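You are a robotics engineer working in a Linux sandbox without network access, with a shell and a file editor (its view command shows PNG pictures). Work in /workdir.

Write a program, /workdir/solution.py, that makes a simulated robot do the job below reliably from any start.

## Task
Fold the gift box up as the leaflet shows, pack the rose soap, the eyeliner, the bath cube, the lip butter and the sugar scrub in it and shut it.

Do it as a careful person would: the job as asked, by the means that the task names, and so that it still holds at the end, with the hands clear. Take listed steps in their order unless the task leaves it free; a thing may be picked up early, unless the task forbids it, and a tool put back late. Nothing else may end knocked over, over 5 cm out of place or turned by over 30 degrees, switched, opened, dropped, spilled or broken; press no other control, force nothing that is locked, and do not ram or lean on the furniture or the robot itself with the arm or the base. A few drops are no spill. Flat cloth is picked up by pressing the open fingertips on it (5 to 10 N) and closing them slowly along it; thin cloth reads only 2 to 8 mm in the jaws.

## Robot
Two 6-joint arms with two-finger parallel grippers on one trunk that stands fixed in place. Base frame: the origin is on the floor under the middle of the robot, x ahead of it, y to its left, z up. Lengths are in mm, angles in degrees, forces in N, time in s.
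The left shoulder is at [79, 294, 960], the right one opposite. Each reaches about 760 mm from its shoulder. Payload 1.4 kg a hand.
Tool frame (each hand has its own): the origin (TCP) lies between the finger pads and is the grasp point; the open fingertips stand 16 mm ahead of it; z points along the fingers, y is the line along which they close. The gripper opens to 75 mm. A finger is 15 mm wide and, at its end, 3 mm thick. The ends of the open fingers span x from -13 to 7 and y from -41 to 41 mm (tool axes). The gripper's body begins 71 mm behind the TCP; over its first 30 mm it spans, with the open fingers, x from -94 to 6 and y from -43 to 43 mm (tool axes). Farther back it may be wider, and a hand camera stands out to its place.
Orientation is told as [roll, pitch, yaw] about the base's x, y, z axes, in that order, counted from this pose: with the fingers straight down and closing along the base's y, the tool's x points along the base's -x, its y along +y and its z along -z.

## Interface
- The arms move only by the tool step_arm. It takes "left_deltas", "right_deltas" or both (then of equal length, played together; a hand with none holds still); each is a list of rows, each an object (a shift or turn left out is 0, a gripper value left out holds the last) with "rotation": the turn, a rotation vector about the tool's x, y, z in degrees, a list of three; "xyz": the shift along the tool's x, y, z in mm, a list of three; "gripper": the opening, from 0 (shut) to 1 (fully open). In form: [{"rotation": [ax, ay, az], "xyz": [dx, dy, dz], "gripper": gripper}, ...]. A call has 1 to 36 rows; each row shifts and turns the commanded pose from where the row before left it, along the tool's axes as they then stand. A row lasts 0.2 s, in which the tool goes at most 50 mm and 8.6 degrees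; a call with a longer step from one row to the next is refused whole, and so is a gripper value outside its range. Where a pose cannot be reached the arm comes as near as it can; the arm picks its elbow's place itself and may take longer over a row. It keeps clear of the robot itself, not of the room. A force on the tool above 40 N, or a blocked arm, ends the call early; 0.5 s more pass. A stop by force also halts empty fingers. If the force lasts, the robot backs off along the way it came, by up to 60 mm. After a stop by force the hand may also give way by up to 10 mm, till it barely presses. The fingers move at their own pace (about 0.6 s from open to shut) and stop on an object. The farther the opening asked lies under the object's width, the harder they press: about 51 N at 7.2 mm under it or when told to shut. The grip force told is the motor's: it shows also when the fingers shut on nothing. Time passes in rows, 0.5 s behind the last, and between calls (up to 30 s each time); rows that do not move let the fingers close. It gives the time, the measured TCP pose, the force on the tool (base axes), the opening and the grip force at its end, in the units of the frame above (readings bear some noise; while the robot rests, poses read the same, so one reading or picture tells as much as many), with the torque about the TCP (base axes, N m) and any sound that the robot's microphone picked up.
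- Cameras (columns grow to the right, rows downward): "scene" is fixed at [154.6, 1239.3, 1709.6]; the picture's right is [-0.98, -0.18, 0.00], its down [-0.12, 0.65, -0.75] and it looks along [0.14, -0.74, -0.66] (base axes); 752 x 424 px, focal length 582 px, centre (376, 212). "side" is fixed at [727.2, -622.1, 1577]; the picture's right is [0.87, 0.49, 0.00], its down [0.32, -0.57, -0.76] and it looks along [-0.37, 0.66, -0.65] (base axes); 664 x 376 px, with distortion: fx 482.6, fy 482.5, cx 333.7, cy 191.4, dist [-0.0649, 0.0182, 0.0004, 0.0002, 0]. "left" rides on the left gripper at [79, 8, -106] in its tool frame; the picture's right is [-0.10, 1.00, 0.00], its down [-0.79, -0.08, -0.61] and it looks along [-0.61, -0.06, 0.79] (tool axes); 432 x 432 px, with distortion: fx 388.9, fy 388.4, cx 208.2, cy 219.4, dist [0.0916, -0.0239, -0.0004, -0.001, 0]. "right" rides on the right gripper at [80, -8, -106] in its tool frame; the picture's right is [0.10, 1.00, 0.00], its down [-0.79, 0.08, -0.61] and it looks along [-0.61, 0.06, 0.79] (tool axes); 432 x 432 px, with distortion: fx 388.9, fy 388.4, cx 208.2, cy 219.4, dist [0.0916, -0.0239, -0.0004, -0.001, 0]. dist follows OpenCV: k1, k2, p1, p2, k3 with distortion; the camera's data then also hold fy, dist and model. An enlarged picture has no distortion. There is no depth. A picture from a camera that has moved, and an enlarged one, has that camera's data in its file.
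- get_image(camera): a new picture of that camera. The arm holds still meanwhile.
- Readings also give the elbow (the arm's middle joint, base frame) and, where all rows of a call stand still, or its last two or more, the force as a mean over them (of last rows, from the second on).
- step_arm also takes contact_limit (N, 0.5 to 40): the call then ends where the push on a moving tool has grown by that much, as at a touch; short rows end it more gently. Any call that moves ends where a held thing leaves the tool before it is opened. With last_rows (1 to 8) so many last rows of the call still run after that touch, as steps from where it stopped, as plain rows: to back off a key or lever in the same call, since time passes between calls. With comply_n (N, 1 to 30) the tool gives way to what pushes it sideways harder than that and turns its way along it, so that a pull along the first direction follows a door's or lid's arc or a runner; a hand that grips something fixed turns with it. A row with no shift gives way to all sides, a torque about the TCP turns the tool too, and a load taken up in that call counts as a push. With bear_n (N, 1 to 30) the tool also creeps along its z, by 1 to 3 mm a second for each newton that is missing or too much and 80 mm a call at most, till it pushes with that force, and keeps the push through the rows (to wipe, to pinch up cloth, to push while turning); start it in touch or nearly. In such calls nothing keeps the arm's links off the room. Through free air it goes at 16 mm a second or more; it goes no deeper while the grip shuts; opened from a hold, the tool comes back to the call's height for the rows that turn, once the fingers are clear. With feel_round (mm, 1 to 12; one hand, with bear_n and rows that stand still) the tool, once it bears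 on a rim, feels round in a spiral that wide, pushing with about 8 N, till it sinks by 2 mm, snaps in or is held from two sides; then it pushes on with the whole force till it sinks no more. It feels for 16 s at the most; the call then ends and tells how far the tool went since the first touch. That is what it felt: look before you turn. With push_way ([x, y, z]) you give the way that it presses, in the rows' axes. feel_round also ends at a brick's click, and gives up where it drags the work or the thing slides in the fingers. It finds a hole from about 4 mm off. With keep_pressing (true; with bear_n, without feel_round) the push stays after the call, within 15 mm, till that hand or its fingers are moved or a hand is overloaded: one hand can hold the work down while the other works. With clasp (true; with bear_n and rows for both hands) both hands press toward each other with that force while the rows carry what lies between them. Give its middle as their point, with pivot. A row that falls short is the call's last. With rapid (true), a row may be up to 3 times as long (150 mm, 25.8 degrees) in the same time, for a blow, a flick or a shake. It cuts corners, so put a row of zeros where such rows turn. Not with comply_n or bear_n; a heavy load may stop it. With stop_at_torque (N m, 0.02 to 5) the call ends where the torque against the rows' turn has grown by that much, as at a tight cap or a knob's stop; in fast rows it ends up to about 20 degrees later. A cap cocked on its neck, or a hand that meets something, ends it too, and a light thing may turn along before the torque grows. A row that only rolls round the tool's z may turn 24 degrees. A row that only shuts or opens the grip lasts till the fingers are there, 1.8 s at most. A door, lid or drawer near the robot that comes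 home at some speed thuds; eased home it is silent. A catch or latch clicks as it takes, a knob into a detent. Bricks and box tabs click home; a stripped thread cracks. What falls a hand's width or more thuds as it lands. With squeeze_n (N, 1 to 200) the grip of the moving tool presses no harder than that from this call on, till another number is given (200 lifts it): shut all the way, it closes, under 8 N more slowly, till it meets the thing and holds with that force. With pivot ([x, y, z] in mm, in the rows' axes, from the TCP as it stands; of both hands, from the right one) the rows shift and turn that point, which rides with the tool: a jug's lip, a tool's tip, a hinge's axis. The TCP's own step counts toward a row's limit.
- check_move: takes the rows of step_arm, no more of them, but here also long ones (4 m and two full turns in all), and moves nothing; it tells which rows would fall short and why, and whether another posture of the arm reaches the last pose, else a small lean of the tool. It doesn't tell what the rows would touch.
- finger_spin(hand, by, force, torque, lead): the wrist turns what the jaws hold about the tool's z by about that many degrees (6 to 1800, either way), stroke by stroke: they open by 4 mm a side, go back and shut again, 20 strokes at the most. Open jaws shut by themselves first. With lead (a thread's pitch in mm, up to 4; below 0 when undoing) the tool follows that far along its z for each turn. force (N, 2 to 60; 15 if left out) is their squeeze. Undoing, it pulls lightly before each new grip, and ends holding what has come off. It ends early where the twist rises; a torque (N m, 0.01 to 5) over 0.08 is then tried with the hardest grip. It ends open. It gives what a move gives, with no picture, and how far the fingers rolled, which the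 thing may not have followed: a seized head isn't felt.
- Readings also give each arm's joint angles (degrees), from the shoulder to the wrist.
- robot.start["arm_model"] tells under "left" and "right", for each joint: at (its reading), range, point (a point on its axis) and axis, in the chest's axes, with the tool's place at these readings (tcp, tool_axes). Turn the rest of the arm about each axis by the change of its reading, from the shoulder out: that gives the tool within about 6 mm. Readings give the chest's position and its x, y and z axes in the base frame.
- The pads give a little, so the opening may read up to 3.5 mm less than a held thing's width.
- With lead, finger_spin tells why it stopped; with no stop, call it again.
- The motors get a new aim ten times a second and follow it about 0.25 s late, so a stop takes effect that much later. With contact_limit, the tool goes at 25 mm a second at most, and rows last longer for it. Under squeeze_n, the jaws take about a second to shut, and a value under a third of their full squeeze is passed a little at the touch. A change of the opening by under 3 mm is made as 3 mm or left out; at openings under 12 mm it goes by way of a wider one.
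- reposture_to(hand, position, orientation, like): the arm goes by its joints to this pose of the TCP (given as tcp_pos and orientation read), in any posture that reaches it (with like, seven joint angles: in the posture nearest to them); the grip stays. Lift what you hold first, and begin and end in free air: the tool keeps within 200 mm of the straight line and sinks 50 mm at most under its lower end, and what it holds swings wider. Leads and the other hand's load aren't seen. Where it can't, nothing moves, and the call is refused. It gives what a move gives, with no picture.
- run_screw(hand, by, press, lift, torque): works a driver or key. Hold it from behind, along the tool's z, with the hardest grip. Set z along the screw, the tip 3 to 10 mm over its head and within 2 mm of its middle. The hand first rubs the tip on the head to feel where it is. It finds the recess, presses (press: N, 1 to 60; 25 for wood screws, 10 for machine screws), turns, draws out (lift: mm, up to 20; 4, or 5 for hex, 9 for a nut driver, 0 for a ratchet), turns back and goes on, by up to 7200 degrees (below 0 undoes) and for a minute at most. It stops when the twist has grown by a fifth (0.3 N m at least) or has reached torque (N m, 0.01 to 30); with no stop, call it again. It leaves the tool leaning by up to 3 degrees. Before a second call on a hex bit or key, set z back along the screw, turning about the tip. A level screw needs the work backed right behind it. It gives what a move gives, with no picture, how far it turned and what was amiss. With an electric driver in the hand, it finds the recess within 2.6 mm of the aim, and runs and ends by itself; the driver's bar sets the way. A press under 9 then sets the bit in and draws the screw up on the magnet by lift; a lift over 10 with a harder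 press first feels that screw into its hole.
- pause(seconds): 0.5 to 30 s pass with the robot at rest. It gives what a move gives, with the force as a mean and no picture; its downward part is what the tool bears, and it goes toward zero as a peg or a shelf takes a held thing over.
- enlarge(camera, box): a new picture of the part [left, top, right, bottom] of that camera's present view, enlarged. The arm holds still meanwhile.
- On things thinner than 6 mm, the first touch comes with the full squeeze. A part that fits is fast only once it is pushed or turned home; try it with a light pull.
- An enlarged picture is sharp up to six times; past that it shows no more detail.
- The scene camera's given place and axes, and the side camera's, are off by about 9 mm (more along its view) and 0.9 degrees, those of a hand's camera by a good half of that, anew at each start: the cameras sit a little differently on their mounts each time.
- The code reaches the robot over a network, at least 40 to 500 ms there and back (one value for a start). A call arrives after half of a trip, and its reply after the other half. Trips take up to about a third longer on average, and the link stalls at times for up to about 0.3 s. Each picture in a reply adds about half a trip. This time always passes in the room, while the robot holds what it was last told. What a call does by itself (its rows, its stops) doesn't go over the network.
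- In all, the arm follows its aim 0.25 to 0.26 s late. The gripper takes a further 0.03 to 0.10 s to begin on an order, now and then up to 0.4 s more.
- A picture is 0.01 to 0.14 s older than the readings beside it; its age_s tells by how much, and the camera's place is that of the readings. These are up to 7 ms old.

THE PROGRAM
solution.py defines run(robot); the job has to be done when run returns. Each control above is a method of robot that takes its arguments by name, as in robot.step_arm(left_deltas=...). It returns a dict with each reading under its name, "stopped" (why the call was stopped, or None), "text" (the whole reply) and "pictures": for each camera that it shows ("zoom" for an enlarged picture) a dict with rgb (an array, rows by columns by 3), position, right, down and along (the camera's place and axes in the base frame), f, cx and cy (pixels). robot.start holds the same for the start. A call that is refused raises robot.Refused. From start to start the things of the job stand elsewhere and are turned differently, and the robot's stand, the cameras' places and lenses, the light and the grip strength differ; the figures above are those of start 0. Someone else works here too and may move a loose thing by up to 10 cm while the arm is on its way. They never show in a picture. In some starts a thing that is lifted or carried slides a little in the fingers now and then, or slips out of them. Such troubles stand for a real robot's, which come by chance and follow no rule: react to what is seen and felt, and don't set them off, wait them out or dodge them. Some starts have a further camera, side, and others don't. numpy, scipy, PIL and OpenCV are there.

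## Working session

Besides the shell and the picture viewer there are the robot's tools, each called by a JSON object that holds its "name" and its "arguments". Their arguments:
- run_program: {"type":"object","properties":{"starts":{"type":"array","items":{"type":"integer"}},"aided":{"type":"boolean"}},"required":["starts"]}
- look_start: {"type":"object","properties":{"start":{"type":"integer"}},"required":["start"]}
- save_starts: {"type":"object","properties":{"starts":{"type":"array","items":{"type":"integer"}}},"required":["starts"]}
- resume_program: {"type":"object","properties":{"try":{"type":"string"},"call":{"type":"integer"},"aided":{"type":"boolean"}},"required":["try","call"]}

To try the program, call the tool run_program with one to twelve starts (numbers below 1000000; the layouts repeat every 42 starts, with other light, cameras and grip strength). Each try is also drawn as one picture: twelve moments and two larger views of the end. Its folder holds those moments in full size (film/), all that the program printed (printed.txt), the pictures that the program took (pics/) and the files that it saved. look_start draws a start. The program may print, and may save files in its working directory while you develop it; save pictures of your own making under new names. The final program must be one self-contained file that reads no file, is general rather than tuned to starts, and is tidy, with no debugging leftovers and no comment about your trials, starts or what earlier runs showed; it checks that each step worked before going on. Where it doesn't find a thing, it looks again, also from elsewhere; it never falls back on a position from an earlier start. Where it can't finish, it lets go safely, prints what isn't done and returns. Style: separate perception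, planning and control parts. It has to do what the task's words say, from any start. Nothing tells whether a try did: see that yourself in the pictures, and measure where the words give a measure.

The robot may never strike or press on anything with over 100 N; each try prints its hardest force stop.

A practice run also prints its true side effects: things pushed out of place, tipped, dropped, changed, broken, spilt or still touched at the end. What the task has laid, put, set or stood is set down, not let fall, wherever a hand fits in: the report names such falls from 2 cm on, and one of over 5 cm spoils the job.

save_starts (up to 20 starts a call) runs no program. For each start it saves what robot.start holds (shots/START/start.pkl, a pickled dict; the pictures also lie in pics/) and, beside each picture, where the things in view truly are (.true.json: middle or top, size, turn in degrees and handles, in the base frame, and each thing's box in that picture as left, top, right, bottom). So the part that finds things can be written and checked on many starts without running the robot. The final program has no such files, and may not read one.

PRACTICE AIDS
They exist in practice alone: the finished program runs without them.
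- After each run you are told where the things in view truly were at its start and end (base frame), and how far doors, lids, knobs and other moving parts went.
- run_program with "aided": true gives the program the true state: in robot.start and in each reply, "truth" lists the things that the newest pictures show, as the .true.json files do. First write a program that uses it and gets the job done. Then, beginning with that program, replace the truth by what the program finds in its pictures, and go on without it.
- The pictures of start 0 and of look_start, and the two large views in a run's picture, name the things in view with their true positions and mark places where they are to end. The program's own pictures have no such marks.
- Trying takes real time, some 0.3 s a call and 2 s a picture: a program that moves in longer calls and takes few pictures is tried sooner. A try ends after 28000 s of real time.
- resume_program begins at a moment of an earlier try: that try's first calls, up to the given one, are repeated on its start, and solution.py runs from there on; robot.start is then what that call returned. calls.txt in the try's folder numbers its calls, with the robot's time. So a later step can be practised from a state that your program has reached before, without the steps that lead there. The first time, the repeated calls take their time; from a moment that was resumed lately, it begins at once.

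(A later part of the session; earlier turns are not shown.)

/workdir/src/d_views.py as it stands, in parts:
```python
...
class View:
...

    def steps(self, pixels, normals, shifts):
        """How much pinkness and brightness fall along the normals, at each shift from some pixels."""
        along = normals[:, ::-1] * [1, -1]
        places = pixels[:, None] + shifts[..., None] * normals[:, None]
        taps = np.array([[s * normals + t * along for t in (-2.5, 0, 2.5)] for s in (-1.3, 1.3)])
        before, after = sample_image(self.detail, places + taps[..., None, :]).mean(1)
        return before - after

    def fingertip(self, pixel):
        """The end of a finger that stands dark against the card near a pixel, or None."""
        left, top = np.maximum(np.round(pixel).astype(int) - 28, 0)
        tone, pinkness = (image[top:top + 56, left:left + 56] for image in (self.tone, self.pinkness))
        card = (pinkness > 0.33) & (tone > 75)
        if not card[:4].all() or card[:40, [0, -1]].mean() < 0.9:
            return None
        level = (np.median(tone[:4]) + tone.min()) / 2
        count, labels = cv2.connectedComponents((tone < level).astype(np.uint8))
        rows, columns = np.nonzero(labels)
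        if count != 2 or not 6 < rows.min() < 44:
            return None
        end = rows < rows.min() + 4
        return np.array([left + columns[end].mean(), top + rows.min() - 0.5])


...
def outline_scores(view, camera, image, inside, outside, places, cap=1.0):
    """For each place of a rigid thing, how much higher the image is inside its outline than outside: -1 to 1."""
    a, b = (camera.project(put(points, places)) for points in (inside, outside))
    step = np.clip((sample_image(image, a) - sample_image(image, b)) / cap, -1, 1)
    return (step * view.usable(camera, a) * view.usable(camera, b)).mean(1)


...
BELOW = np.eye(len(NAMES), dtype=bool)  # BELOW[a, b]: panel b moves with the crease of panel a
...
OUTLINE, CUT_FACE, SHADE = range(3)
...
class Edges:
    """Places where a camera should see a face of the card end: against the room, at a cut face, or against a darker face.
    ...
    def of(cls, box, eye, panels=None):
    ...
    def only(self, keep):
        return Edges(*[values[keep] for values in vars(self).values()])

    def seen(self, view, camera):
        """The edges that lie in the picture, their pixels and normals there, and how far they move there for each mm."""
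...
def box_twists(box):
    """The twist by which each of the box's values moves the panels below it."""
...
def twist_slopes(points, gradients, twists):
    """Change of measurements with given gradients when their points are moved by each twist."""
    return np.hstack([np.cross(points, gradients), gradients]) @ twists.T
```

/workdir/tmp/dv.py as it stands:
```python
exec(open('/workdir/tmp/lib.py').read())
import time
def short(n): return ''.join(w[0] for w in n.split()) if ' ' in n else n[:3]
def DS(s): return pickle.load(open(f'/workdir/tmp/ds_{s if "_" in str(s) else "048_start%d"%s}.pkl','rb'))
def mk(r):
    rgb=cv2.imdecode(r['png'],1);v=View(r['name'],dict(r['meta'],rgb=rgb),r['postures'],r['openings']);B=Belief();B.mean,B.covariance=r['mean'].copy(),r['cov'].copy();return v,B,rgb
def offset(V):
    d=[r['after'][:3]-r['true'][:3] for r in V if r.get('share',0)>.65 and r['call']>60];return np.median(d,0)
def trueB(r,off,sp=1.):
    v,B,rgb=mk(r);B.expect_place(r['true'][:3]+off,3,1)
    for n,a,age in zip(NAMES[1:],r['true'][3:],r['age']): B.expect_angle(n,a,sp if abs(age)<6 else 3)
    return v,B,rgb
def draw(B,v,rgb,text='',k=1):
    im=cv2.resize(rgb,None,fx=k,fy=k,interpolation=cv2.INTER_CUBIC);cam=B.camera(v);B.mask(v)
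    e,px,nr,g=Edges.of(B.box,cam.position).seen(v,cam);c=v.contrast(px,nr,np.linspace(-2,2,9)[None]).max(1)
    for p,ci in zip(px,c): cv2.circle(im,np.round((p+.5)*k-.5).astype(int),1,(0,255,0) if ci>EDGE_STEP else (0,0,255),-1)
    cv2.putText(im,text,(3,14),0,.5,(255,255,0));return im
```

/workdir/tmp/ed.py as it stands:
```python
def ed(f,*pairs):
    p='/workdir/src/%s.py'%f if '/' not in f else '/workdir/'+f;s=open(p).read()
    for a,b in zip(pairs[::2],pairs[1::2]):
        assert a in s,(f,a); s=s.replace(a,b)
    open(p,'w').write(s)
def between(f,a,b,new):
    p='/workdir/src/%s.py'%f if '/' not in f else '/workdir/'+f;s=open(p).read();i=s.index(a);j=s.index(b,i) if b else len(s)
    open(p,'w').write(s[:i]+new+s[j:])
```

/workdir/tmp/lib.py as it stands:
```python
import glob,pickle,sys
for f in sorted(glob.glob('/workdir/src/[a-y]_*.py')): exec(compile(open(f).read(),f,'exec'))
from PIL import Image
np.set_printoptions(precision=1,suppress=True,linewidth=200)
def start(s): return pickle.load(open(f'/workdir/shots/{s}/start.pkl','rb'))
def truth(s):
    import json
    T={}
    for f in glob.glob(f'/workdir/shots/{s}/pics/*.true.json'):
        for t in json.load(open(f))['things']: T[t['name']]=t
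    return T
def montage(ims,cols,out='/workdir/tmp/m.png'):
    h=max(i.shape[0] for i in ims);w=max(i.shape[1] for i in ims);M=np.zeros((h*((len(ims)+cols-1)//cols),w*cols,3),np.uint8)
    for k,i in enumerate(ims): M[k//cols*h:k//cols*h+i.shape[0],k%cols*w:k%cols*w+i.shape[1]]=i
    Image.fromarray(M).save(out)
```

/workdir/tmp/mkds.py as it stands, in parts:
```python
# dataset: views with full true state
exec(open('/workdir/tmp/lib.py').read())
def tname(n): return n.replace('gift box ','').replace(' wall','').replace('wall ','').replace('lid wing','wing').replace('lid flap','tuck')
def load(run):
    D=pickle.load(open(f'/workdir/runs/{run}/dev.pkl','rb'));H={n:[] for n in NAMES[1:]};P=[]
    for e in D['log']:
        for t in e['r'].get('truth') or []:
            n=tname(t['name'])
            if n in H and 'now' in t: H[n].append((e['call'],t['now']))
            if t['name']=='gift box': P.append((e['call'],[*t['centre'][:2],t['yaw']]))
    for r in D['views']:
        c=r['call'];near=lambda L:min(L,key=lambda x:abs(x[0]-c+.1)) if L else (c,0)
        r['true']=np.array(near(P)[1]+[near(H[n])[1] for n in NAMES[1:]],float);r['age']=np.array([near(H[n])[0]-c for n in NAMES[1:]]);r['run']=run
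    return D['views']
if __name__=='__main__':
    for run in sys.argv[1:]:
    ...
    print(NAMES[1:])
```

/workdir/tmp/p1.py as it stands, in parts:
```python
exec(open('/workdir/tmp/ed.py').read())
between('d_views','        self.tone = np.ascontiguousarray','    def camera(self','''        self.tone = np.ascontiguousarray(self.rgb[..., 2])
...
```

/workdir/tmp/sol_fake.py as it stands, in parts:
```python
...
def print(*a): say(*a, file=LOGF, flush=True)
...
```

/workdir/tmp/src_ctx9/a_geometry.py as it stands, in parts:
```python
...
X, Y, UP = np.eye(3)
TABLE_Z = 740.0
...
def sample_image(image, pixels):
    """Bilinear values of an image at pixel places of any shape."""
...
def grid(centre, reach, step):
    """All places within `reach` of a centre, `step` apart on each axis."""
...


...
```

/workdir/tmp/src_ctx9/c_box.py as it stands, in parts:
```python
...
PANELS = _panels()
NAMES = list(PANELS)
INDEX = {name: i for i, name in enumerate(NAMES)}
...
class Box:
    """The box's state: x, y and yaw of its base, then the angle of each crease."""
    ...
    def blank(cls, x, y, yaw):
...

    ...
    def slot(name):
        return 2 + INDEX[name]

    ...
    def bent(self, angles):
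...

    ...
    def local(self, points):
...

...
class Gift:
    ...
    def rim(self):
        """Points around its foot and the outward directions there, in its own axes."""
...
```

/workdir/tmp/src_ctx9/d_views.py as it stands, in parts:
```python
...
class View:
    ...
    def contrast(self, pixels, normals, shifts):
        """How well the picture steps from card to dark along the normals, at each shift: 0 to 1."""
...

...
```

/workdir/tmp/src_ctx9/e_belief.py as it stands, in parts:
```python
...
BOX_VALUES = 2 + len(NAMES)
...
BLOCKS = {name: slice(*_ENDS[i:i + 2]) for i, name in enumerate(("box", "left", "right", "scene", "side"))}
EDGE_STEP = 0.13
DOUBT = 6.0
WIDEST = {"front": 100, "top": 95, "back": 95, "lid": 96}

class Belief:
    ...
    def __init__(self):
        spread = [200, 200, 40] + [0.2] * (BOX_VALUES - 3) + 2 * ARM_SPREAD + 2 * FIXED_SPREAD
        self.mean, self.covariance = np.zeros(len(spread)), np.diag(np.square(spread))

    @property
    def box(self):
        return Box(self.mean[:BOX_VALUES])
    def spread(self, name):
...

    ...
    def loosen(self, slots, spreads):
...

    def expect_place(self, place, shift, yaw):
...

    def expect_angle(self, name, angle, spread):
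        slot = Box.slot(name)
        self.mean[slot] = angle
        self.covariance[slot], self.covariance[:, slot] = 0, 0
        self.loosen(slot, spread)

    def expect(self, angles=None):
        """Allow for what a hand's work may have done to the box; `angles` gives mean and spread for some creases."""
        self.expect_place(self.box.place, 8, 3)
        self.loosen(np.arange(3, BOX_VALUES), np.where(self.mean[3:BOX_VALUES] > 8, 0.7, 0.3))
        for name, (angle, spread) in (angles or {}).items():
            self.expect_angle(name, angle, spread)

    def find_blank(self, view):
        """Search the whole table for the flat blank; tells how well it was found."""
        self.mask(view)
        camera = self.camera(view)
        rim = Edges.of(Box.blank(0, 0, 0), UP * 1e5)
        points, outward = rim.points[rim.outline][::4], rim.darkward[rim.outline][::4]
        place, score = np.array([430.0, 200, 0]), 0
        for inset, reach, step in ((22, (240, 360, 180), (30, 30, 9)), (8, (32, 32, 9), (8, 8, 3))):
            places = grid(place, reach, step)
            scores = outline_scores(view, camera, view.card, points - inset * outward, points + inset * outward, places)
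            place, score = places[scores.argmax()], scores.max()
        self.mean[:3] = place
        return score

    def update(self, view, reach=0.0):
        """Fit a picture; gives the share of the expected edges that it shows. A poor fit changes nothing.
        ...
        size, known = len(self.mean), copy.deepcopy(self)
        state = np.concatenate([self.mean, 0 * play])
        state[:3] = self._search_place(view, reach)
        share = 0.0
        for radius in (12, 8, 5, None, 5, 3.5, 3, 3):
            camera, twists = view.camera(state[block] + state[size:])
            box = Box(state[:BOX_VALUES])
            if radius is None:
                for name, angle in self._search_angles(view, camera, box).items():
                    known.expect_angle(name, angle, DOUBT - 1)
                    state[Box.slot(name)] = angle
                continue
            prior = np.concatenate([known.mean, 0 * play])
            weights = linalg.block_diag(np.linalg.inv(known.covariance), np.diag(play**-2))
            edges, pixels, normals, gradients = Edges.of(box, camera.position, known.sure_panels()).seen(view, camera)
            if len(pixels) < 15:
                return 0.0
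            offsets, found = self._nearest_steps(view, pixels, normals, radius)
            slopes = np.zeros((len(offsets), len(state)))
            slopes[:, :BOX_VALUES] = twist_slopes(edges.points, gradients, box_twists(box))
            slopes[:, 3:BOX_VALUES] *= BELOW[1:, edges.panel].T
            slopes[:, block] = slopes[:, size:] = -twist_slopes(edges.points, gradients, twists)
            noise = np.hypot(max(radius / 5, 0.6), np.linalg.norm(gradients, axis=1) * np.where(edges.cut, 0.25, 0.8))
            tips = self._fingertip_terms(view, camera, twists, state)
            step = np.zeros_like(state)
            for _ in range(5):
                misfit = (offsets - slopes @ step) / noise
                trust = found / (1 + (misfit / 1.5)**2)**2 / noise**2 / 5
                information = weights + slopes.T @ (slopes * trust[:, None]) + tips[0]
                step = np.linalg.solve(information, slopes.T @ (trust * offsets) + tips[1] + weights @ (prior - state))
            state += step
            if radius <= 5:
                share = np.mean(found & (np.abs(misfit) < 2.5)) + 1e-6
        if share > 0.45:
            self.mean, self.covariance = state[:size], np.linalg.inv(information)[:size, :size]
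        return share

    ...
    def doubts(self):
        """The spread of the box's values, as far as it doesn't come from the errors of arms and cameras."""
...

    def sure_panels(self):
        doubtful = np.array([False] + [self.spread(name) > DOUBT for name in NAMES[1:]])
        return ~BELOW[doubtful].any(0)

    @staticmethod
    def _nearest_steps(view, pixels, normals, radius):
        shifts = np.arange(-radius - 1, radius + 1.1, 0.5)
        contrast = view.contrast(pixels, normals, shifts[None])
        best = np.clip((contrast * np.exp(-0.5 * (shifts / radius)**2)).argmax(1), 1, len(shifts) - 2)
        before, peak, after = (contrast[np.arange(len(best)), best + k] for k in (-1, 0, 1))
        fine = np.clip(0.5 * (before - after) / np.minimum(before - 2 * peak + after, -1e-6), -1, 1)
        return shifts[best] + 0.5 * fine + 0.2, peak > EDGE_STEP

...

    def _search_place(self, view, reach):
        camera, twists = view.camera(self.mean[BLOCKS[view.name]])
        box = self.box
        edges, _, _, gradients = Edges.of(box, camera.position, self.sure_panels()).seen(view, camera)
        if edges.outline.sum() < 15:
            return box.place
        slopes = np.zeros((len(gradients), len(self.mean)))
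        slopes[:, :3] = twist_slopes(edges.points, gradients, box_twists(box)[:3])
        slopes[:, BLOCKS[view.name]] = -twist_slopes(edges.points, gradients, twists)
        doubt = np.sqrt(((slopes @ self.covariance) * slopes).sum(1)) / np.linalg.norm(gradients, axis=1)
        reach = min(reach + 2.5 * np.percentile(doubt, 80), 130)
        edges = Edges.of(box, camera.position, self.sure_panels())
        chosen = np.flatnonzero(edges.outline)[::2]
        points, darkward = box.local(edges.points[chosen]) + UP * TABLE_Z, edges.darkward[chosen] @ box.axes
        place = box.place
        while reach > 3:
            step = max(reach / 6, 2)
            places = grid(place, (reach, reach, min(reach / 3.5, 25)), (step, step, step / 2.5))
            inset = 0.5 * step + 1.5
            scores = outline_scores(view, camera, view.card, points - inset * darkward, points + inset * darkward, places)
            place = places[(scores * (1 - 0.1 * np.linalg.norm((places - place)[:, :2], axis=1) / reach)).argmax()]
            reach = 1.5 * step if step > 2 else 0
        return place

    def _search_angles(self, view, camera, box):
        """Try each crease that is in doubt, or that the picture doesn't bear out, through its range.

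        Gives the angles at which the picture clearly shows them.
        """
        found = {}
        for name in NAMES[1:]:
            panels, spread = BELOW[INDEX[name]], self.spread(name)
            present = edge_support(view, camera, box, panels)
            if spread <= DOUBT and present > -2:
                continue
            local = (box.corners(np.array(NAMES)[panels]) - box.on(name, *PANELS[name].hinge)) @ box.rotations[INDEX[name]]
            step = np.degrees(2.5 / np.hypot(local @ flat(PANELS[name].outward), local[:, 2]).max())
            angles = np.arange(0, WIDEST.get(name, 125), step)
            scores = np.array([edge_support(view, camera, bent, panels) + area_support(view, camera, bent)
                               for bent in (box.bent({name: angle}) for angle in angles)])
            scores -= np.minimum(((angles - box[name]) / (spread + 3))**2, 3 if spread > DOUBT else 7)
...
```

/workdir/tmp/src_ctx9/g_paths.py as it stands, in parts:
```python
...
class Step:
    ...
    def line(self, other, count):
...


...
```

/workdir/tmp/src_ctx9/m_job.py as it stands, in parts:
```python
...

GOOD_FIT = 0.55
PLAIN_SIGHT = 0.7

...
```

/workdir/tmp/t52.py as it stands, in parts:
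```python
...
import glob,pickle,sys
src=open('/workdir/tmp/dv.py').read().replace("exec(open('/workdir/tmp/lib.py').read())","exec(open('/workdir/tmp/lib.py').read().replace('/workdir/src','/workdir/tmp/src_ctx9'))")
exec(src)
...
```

```bash
cd /workdir; cat > tmp/p2.py <<'E'
exec(open('/workdir/tmp/ed.py').read())
between('d_views','    def steps(self','    def fingertip','''    def contrast(self, edges, pixels, normals, shifts):
        """How well the picture shows some edges when they are shifted along their normals: about 1 where it does."""
        places = pixels[:, None] + shifts[..., None] * normals[:, None]
        taps = np.array([[s * normals + t * normals[:, ::-1] * [1, -1] for t in (-2.5, 0, 2.5)] for s in (-1.3, 1.3)])
        before, after = sample_image(self.detail, places + taps[..., None, :]).mean(1)
        weights = np.stack([5 * (edges.kind != SHADE), edges.shade * np.choose(edges.kind, (2, 0, 3))], 1)
        card = between(sample_image(self.pinkness, places - 3.5 * normals[:, None]), 0.3, np.inf, 0.14)
        return ((before - after) * weights[:, None]).sum(-1) * card

''')
ed('e_belief','EDGE_STEP = 0.13','EDGE_STEP = 0.3',
'WIDEST = {"front": 100, "top": 95, "back": 95, "lid": 96}','''SWEEPS = {name: np.arange(0, 126, 2.0) for name in NAMES[1:] if name != "top"}
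SWEEPS.update(front=np.arange(0, 100, 1.5), back=np.arange(0, 95, 0.8), lid=np.arange(-10, 96, 0.8))''',
'''np.diag(np.square(spread))

''','''np.diag(np.square(spread))
        self.evidence, self.support = {}, {}

''',
'''        self.loosen(slot, spread)
''','''        self.loosen(slot, spread)
        self.evidence[name], self.support[name] = 0, 0
''',
'''        self.expect_place(self.box.place, 8, 3)
''','''        self.expect_place(self.box.place, 8, 3)
        self.evidence, self.support = {}, {}
''',
'''        rim = Edges.of(Box.blank(0, 0, 0), UP * 1e5)
        points, outward = rim.points[rim.outline][::4], rim.darkward[rim.outline][::4]
''','''        points, outward = outline_of(Box.blank(0, 0, 0), UP * 1e5, None, 3)
''',
'outline_scores(view, camera, view.card, points - inset * outward, points + inset * outward, places)','card_scores(view, camera, points, inset * outward, places)',
'''                for name, angle in self._search_angles(view, camera, box).items():
                    known.expect_angle(name, angle, DOUBT - 1)
                    state[Box.slot(name)] = angle
''','''                state[:BOX_VALUES] = known._search_angles(view, camera, box).values
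''',
'self._nearest_steps(view, pixels, normals, radius)','self._nearest_steps(view, edges, pixels, normals, radius)',
'np.where(edges.cut, 0.25, 0.8))','np.where(edges.cut, 0.55 - 0.3 * edges.shade, 0.9))',
'''        if share > 0.45:
''','''        if share > GOOD_FIT:
            self.evidence, self.support = known.evidence, known.support
''','DOUBT = 6.0','GOOD_FIT = 0.6\nDOUBT = 6.0',
'def _nearest_steps(view, pixels','def _nearest_steps(view, edges, pixels','view.contrast(pixels, normals, shifts[None])','view.contrast(edges, pixels, normals, shifts[None])')
ed('m_job','GOOD_FIT = 0.55\n','')
between('e_belief','    def _search_place',None,'''    def _search_place(self, view, reach):
        camera, twists = view.camera(self.mean[BLOCKS[view.name]])
        box = self.box
        edges, _, _, gradients = Edges.of(box, camera.position, self.sure_panels()).seen(view, camera)
        if np.sum(edges.kind == OUTLINE) < 15:
            return box.place
        slopes = np.zeros((len(gradients), len(self.mean)))
        slopes[:, :3] = twist_slopes(edges.points, gradients, box_twists(box)[:3])
        slopes[:, BLOCKS[view.name]] = -twist_slopes(edges.points, gradients, twists)
        doubt = np.sqrt(((slopes @ self.covariance) * slopes).sum(1)) / np.linalg.norm(gradients, axis=1)
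        reach = min(reach + 2.5 * np.percentile(doubt, 80), 130)
        points, outward = outline_of(box, camera.position, self.sure_panels(), 2)
        place = box.place
        while reach > 3:
            step = max(reach / 6, 2)
            places = grid(place, (reach, reach, min(reach / 3.5, 25)), (step, step, step / 2.5))
            scores = card_scores(view, camera, points, (0.5 * step + 1.5) * outward, places)
            place = places[(scores * (1 - 0.1 * np.linalg.norm((places - place)[:, :2], axis=1) / reach)).argmax()]
            reach = 1.5 * step if step > 2 else 0
        return place

    def _search_angles(self, view, camera, box):
        """Try each crease that is in doubt through its range, and take the angle once the pictures so far agree on one.

        A crease also comes into doubt when the pictures lack its panel's edges.
        """
        for name, angles in SWEEPS.items():
            if not self.sure_panels()[INDEX[PANELS[name].parent]]:
                continue
            if self.spread(name) <= DOUBT:
                self.support[name] = self.support.get(name, 0) + edge_support(view, camera, box, np.array(NAMES) == name)
                if self.support[name] > -6:
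                    continue
                self.expect_angle(name, box[name], 15)
            panels = self.sure_panels(name)
            self.evidence[name] = self.evidence.get(name, 0) + np.array(
                [edge_support(view, camera, box.bent({name: angle}), panels, BELOW[INDEX[name]]) for angle in angles])
            whole, own = self.evidence[name].T
            scores = whole - np.minimum(((angles - box[name]) / self.spread(name))**2, 5)
            best = scores.argmax()
            if own[best] > 4 and scores[best] > scores[np.abs(np.arange(len(angles)) - best) > 4].max() + 4:
                self.expect_angle(name, angles[best], 2 * (angles[1] - angles[0]))
                box = box.bent({name: angles[best]})
        return box


def outline_of(box, eye, panels, stride):
    """Points on the box's outline against the room, and the directions out of it, in the box's own axes."""
    edges = Edges.of(box, eye, panels)
    edges = edges.only(np.flatnonzero(edges.kind == OUTLINE)[::stride])
    return box.local(edges.points) + UP * TABLE_Z, edges.away @ box.axes


def card_scores(view, camera, points, outward, places):
    return outline_scores(view, camera, view.pinkness.clip(0.2, 0.5), points - outward, points + outward, places, 0.25)


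def edge_support(view, camera, box, panels, part=None):
    """How many more of the edges of some panels a picture shows than it lacks."""
    edges, pixels, normals, gradients = Edges.of(box, camera.position, panels).seen(view, camera)
    shifts = np.outer(0.7 + 1.2 * np.linalg.norm(gradients, axis=1), np.linspace(-1, 1, 5))
    shown = np.clip(view.contrast(edges, pixels, normals, shifts).max(1) / (2 * EDGE_STEP), 0, 1) - 0.55
    return shown.sum() if part is None else (shown.sum(), shown[part[edges.panel]].sum())
''')
ed('e_belief','''    def sure_panels(self):
        doubtful = np.array([False] + [self.spread(name) > DOUBT for name in NAMES[1:]])''','''    def sure_panels(self, given=None):
        doubtful = np.array([False] + [self.spread(name) > DOUBT and name != given for name in NAMES[1:]])''')
E
python3 tmp/p2.py
cat > tmp/t54.py <<'E'
# replay inspections with the recorded views: prior = true state before + what expect() gave
exec(open('/workdir/tmp/dv.py').read())
from multiprocessing import Pool
def groups(s):
    V=DS(s);off=offset(V);G={}
    for r in V:
        if 'gift' not in r and r['group']: G.setdefault(r['group'],[]).append(r)
    return G,off
def truth_of(g):
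    age=np.abs([r['age'] for r in g]);i=age.argmin(0);return np.r_[g[0]['true'][:3],[g[k]['true'][3+j] for j,k in enumerate(i)]],age.min(0)
def prior(g,prev):
    _,B,_=mk(g[0]);T,age=truth_of(g)
    for n in NAMES[1:]:
        j=Box.slot(n)
        if B.spread(n)<2 and prev is not None and abs(B.mean[j]-prev[j])>3: B.mean[j]=prev[j]
    return B,T,age
def one(a):
    s,key,g,prev,off=a;B,T,age=prior(g,prev);doubt=[n for n in NAMES[1:] if B.spread(n)>DOUBT];sh=[];t=time.time()
    for k,r in enumerate(g):
        v,_,_=mk(r);reach=r['args'][0][0] if r['args'][0] else 0
        if v.name=='scene' and k: B.expect_place(B.box.place,30,10)
        sh.append(B.update(v,reach))
        if k and sh[-1]>GOOD_FIT and B.doubts()[:3].max()<2 and B.doubts().max()<3+k-1: done=True;break
    else: done=False
    e=B.mean[:BOX_VALUES]-T;e[:3]-=off
    bad={short(n)+'*'*(n in doubt):'%d%+d/%d'%(T[Box.slot(n)],e[Box.slot(n)],B.spread(n)) for n in NAMES[1:] if (abs(e[Box.slot(n)])>5 and age[INDEX[n]-1]<4 and n not in('top','inner')) or B.spread(n)>DOUBT}
    return s,key,len(sh),len(g),done,np.round(sh,2),e[:3],bad,time.time()-t,[e[Box.slot(n)] for n in doubt if B.spread(n)<DOUBT]
if __name__=='__main__':
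    A=[]
    for s in [int(x) if x.isdigit() else x for x in sys.argv[1:]] or (41,1,18,21,12):
        G,off=groups(s);prev=None
        for key,g in G.items(): A.append((s,key,g,prev,off));prev=truth_of(g)[0]
    R=Pool(2).map(one,A,4)
    for r in R:
        if r[7] or not r[4] or np.abs(r[6]).max()>4: print(r[0],r[1],'%d/%d'%r[2:4],'ok' if r[4] else 'OPEN',' '.join('%d'%(100*x) for x in r[5][:7]),r[6].astype(int),str(r[7]).replace("'",''))
    print(len(R),'open',sum(not r[4] for r in R),'wrong',sum(r[4] and bool(r[7]) for r in R),'time',np.percentile([r[8] for r in R],(50,90)),'err',np.percentile(np.abs(sum((r[9] for r in R),[])),(50,90)),'share',np.percentile(np.concatenate([r[5] for r in R if r[4]])*100,(2,10,50)))
E
time OMP_NUM_THREADS=1 python3 tmp/t54.py
```

```text
41 78 2/2 ok 94 100 [ 0 -1  0] {rfe: -9+9/0, rbe: -9+9/0}
41 92 2/2 OPEN 98 100 [0 0 0] {ls*: 7+6/12}
41 193 2/2 OPEN 97 98 [0 0 0] {lbe*: 87-2/20}
41 341 2/2 OPEN 83 69 [0 0 0] {}
41 396 2/2 OPEN 98 92 [0 0 0] {lw*: 36+1/12}
41 411 3/3 OPEN 99 95 94 [0 0 0] {}
41 426 2/2 OPEN 98 84 [0 0 0] {lw*: 96-11/12}
41 439 9/9 OPEN 96 95 92 91 98 96 91 [0 0 0] {rw*: 16-1/12}
41 464 2/2 OPEN 97 94 [0 0 0] {rw*: 35-4/12}
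41 706 13/13 OPEN 55 38 17 78 81 91 61 [ 1  4 -5] {lid*: 75+12/15, tuc: 35+49/3, lw: 96-8/2}
41 758 11/11 OPEN 47 0 0 0 18 0 37 [-1  5  0] {bac: 51+33/0, lid*: 61-58/1, tuc: 33+51/15, lw: 96-7/15}
41 780 2/2 OPEN 89 85 [0 0 0] {lid: 53+5/1, tuc: 34-33/3}
1 268 2/2 OPEN 98 0 [0 0 0] {rs*: 27-5/12}
1 438 2/2 OPEN 87 91 [0 0 0] {ls: 80-12/0, lfe*: 94-9/20}
1 534 3/3 OPEN 99 91 95 [0 0 0] {lw*: 10+3/12}
1 547 5/5 OPEN 100 76 92 89 95 [0 0 0] {rfe: 89-10/0, lw*: 26-1/12}
1 564 3/3 OPEN 99 90 89 [0 0 0] {lw*: 36+4/12}
1 609 3/3 OPEN 94 75 94 [0 0 0] {rw*: 24-9/12}
1 873 13/13 OPEN 64 56 70 30 80 75 50 [0 1 0] {lid*: 75+19/0, tuc: 27+58/3, rs: 89-2/15, lfe: 89+2/15}
1 897 13/13 OPEN 86 96 93 82 93 98 27 [ 5  0 -2] {bac: 50+28/15, lid: 55+19/15, lfe: 89+2/15}
18 139 2/2 ok 90 79 [0 0 0] {rfe: -9+9/0, rbe: -9+8/0}
18 152 2/2 OPEN 99 100 [0 1 0] {ls*: 15-1/12}
18 174 2/2 OPEN 99 96 [0 0 0] {ls*: 35+3/12}
18 233 5/5 OPEN 83 92 98 96 96 [0 0 0] {inn*: 20-6/12}
18 409 2/2 OPEN 98 97 [0 1 0] {lw*: 11+2/12}
18 487 5/5 OPEN 100 95 100 99 94 [0 0 0] {lw*: 94-9/12}
18 507 12/12 OPEN 89 92 90 89 85 90 89 [0 0 0] {lfe: 89+0/15}
18 650 2/3 ok 86 69 [0 0 0] {lid: 8-8/0}
18 663 2/5 ok 93 84 [-2  1  0] {bac*: 30+6/1, lid: 9-9/1}
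18 803 13/13 OPEN 71 11 8 71 78 88 60 [ -6 -14  -1] {bac: 70+18/15, lid*: 73+14/15, tuc: 64+20/3, lbe: 89-8/15, lw: 93-5/2}
18 850 13/13 OPEN 65 45 40 65 0 9 72 [-22  82  -3] {bac: 78+9/15, lid*: 73+14/15, tuc: 48+36/3, lbe: 89+0/15, lw: 93-5/2}
18 900 13/13 OPEN 0 33 0 0 9 13 0 [-74  52 -42] {lid*: 63+25/15, tuc: 48+36/3}
18 925 13/13 OPEN 45 56 25 46 37 83 74 [-4  1  0] {bac: 69+11/1, lid: 56+6/15}
21 46 2/2 OPEN 77 100 [0 0 0] {rs*: 21-7/12, ls: 0+77/15}
21 59 2/2 OPEN 93 100 [1 0 0] {ls: 0+0/15}
21 70 2/2 OPEN 85 99 [0 0 0] {ls: 0+0/15}
21 84 2/2 OPEN 85 100 [0 0 0] {ls: 0+0/15, rfe: -10+10/0, rbe: -10+10/15}
21 105 2/2 OPEN 98 100 [0 0 0] {ls*: 16-1/12}
21 257 2/2 OPEN 97 55 [0 0 0] {}
21 428 2/2 OPEN 97 95 [0 0 0] {lw*: 17-2/12}
21 503 6/6 OPEN 97 92 96 95 94 96 [0 0 0] {lw*: 96-11/12}
21 522 12/13 ok 87 86 93 92 96 97 95 [0 0 0] {rfe: 89-5/1}
21 668 3/6 ok 72 50 84 [0 0 0] {lid: 14-16/0, tuc: 57+7/1}
21 689 12/12 OPEN 83 77 63 57 38 84 86 [0 1 0] {lid: 18-17/15, rw: 88-2/15}
21 834 13/13 OPEN 37 28 2 4 21 23 37 [-12 188  -1] {bac: 20+68/4, lid*: 64+23/15, tuc: 64+20/3, lw: 96-8/2}
21 883 12/12 OPEN 33 78 76 13 74 75 96 [0 1 0] {bac: 9+81/1, lid*: 41+46/15, tuc: 64+20/3, rfe: 89+0/15, lfe: 89+0/15, lw: 96-8/2}
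21 928 12/12 OPEN 68 62 41 22 0 36 79 [27 35 23] {fro: 89+0/15, lid*: 95-7/15, tuc: 64+20/3, rbe: 103-23/15, lbe: 132-47/1, rw: 100-12/2, lw: 103-15/2}
12 111 2/2 OPEN 100 99 [0 0 0] {rs*: 29-4/12}
12 145 2/2 OPEN 99 93 [0 0 0] {rs*: 86-2/12, rfe: -6+7/0, rbe: -7+7/0}
12 274 2/2 OPEN 93 99 [0 0 0] {rbe*: 5+79/20}
192 open 44 wrong 6 time [0.6 2.1] err [0.5 1.7] share [72. 83. 95.]
real	2m24.337s
user	4m23.589s
sys	0m1.931s
```

```bash
cd /workdir; sed -i 's/c=v.contrast(px,nr,/c=v.contrast(e,px,nr,/' tmp/dv.py; cat > tmp/t55.py <<'E'
exec(open('/workdir/tmp/t54.py').read().split('if __name__')[0])
ims=[]
for a in sys.argv[2:]:
    s,key=a.split('/');s=int(s) if s.isdigit() else s;G,off=groups(s);ks=list(G);i=ks.index(int(key));g=G[ks[i]];B,T,age=prior(g,truth_of(G[ks[i-1]])[0] if i else None);doubt=[n for n in NAMES[1:] if B.spread(n)>DOUBT]
    for r in (g*9)[:int(sys.argv[1])]:
        v,_,rgb=mk(r);sh=B.update(v,r['args'][0][0] if r['args'][0] else 0);im=draw(B,v,rgb,'%s %d %.2f'%(s,r['call'],sh))
        for n in doubt:
            ev=B.evidence.get(n,0)
            if np.ndim(ev):
                for c,col in zip((ev[:,0]-ev[:,0].max(),ev[:,1]),((255,255,0),(0,255,255))): cv2.polylines(im,[np.c_[SWEEPS[n]*3,380-c*3].astype(np.int32)],False,col)
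                x=int(T[Box.slot(n)]*3);cv2.line(im,(x,340),(x,430),(255,0,0));cv2.line(im,(0,380),(380,380),(128,128,128))
        ims.append(cv2.resize(im,(432,im.shape[0]*432//im.shape[1]),interpolation=cv2.INTER_AREA))
montage(ims,4)
E
python3 tmp/t55.py 2 41/439 41/92 1/547 18/487 41/193 12/274
```

```text
(no output)
```

View /workdir/tmp/m.png

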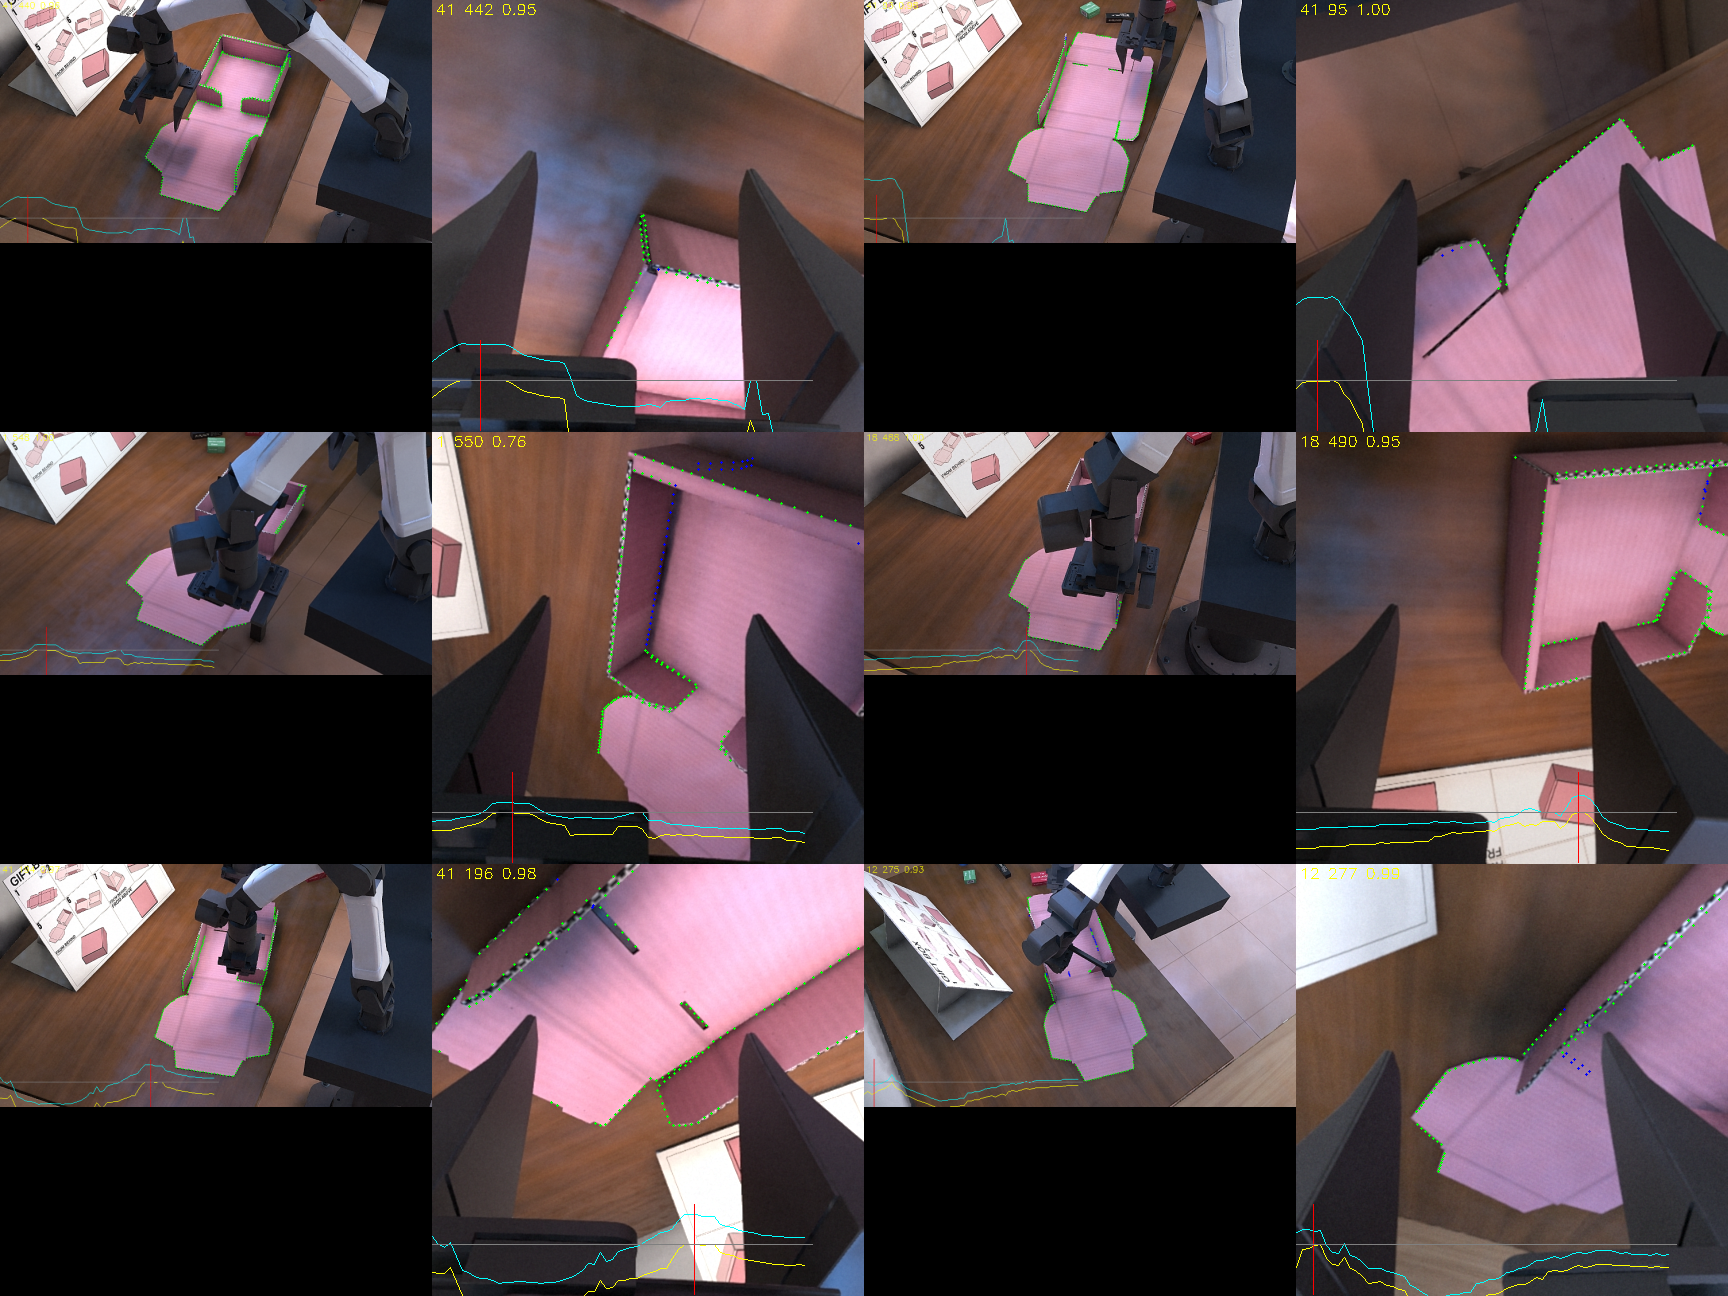

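```bash
cd /workdir; cat > tmp/t56.py <<'E'
exec(open('/workdir/tmp/dv.py').read())
ims=[]
for s,cs in ((41,(707,709,713,761,772)),(1,(874,876,899,901)),(18,(804,806,928))):
    V=DS(s);off=offset(V)
    for c in cs:
        r=min([r for r in V if 'gift' not in r],key=lambda r:abs(r['call']-c));v,B,rgb=trueB(r,off);sh=B.update(v);im=draw(B,v,rgb,'%d %d %.2f'%(s,r['call'],sh))
        ims.append(im[:,(im.shape[1]-432)//2:][:,:432])
montage(ims,4)
E
python3 tmp/t56.py
```

```text
(no output)
```

View /workdir/tmp/m.png

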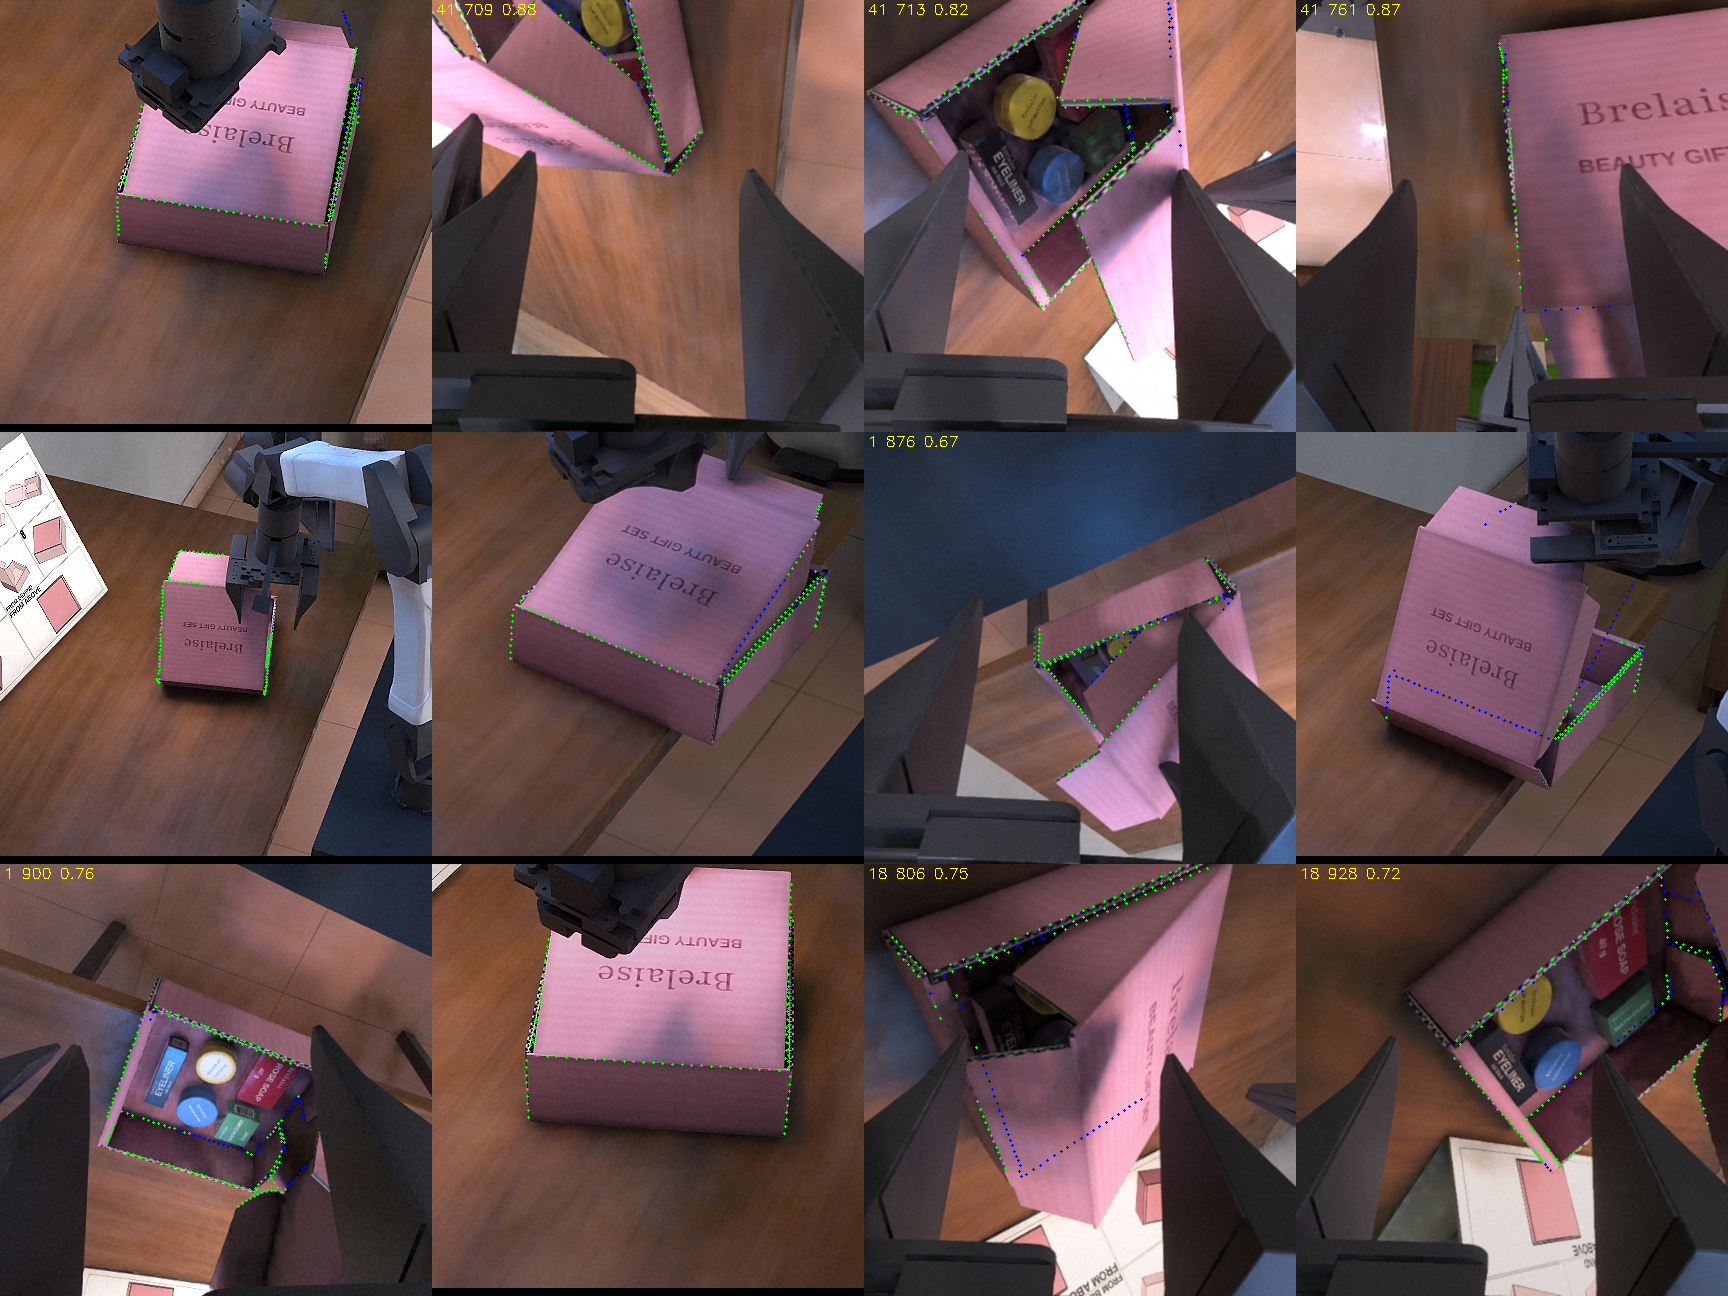

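```bash
cd /workdir
cat > tmp/p3.py <<'E'
exec(open('/workdir/tmp/ed.py').read())
between('e_belief','            best = scores.argmax()\n            if own','        return box\n','''            likely = scores > scores.max() - 4
            if own[scores.argmax()] > 4 and np.ptp(np.flatnonzero(likely)) < 11:
                angle = np.average(angles, weights=np.exp(scores - scores.max()) * likely)
                self.expect_angle(name, angle, 2.5 * (angles[1] - angles[0]))
                box = box.bent({name: angle})
''')
ed('e_belief','np.arange(0, 126, 2.0) for name','np.arange(-14 if "ear" in name else 0, 126, 2.0) for name')
E
python3 tmp/p3.py; time OMP_NUM_THREADS=1 python3 tmp/t54.py | grep -v 'lid[*:]'
```

```text
41 78 2/2 ok 94 100 [ 0 -1  0] {rfe: -9+9/0, rbe: -9+9/0}
41 341 2/2 OPEN 83 69 [0 0 0] {}
41 426 2/2 OPEN 98 84 [0 0 0] {lw*: 96-11/12}
41 439 9/9 OPEN 96 95 92 91 98 97 91 [0 0 0] {rw*: 16-1/12}
1 438 2/2 OPEN 87 91 [0 0 0] {ls: 80-12/0, lfe*: 94-9/20}
1 547 4/5 ok 100 76 92 89 [1 0 0] {rfe: 89-10/1}
18 139 2/2 ok 90 79 [0 0 0] {rfe: -9+9/0, rbe: -9+8/0}
18 409 2/2 OPEN 98 98 [0 1 0] {}
18 487 5/5 OPEN 100 95 100 99 94 [0 0 0] {lw*: 94-9/12}
21 46 2/2 OPEN 82 100 [0 0 0] {ls: 0+77/15}
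21 59 2/2 OPEN 92 100 [1 0 0] {ls: 0+0/15}
21 70 2/2 OPEN 85 99 [0 0 0] {ls: 0+0/15}
21 84 2/2 OPEN 85 99 [0 0 0] {ls: 0+0/15, rfe: -10+10/0}
21 257 2/2 OPEN 97 55 [0 0 0] {}
21 503 6/6 OPEN 97 92 96 95 94 96 [0 0 0] {lw*: 96-11/12}
12 145 2/2 OPEN 99 93 [0 0 0] {rs*: 86-2/12, rfe: -6+7/0, rbe: -7+7/0}
12 274 2/2 OPEN 93 99 [0 0 0] {rbe*: 5+79/20}
192 open 26 wrong 7 time [0.6 1.5] err [0.5 1.6] share [71.9 83.  95. ]
real	2m9.745s
user	3m59.499s
sys	0m1.890s
```

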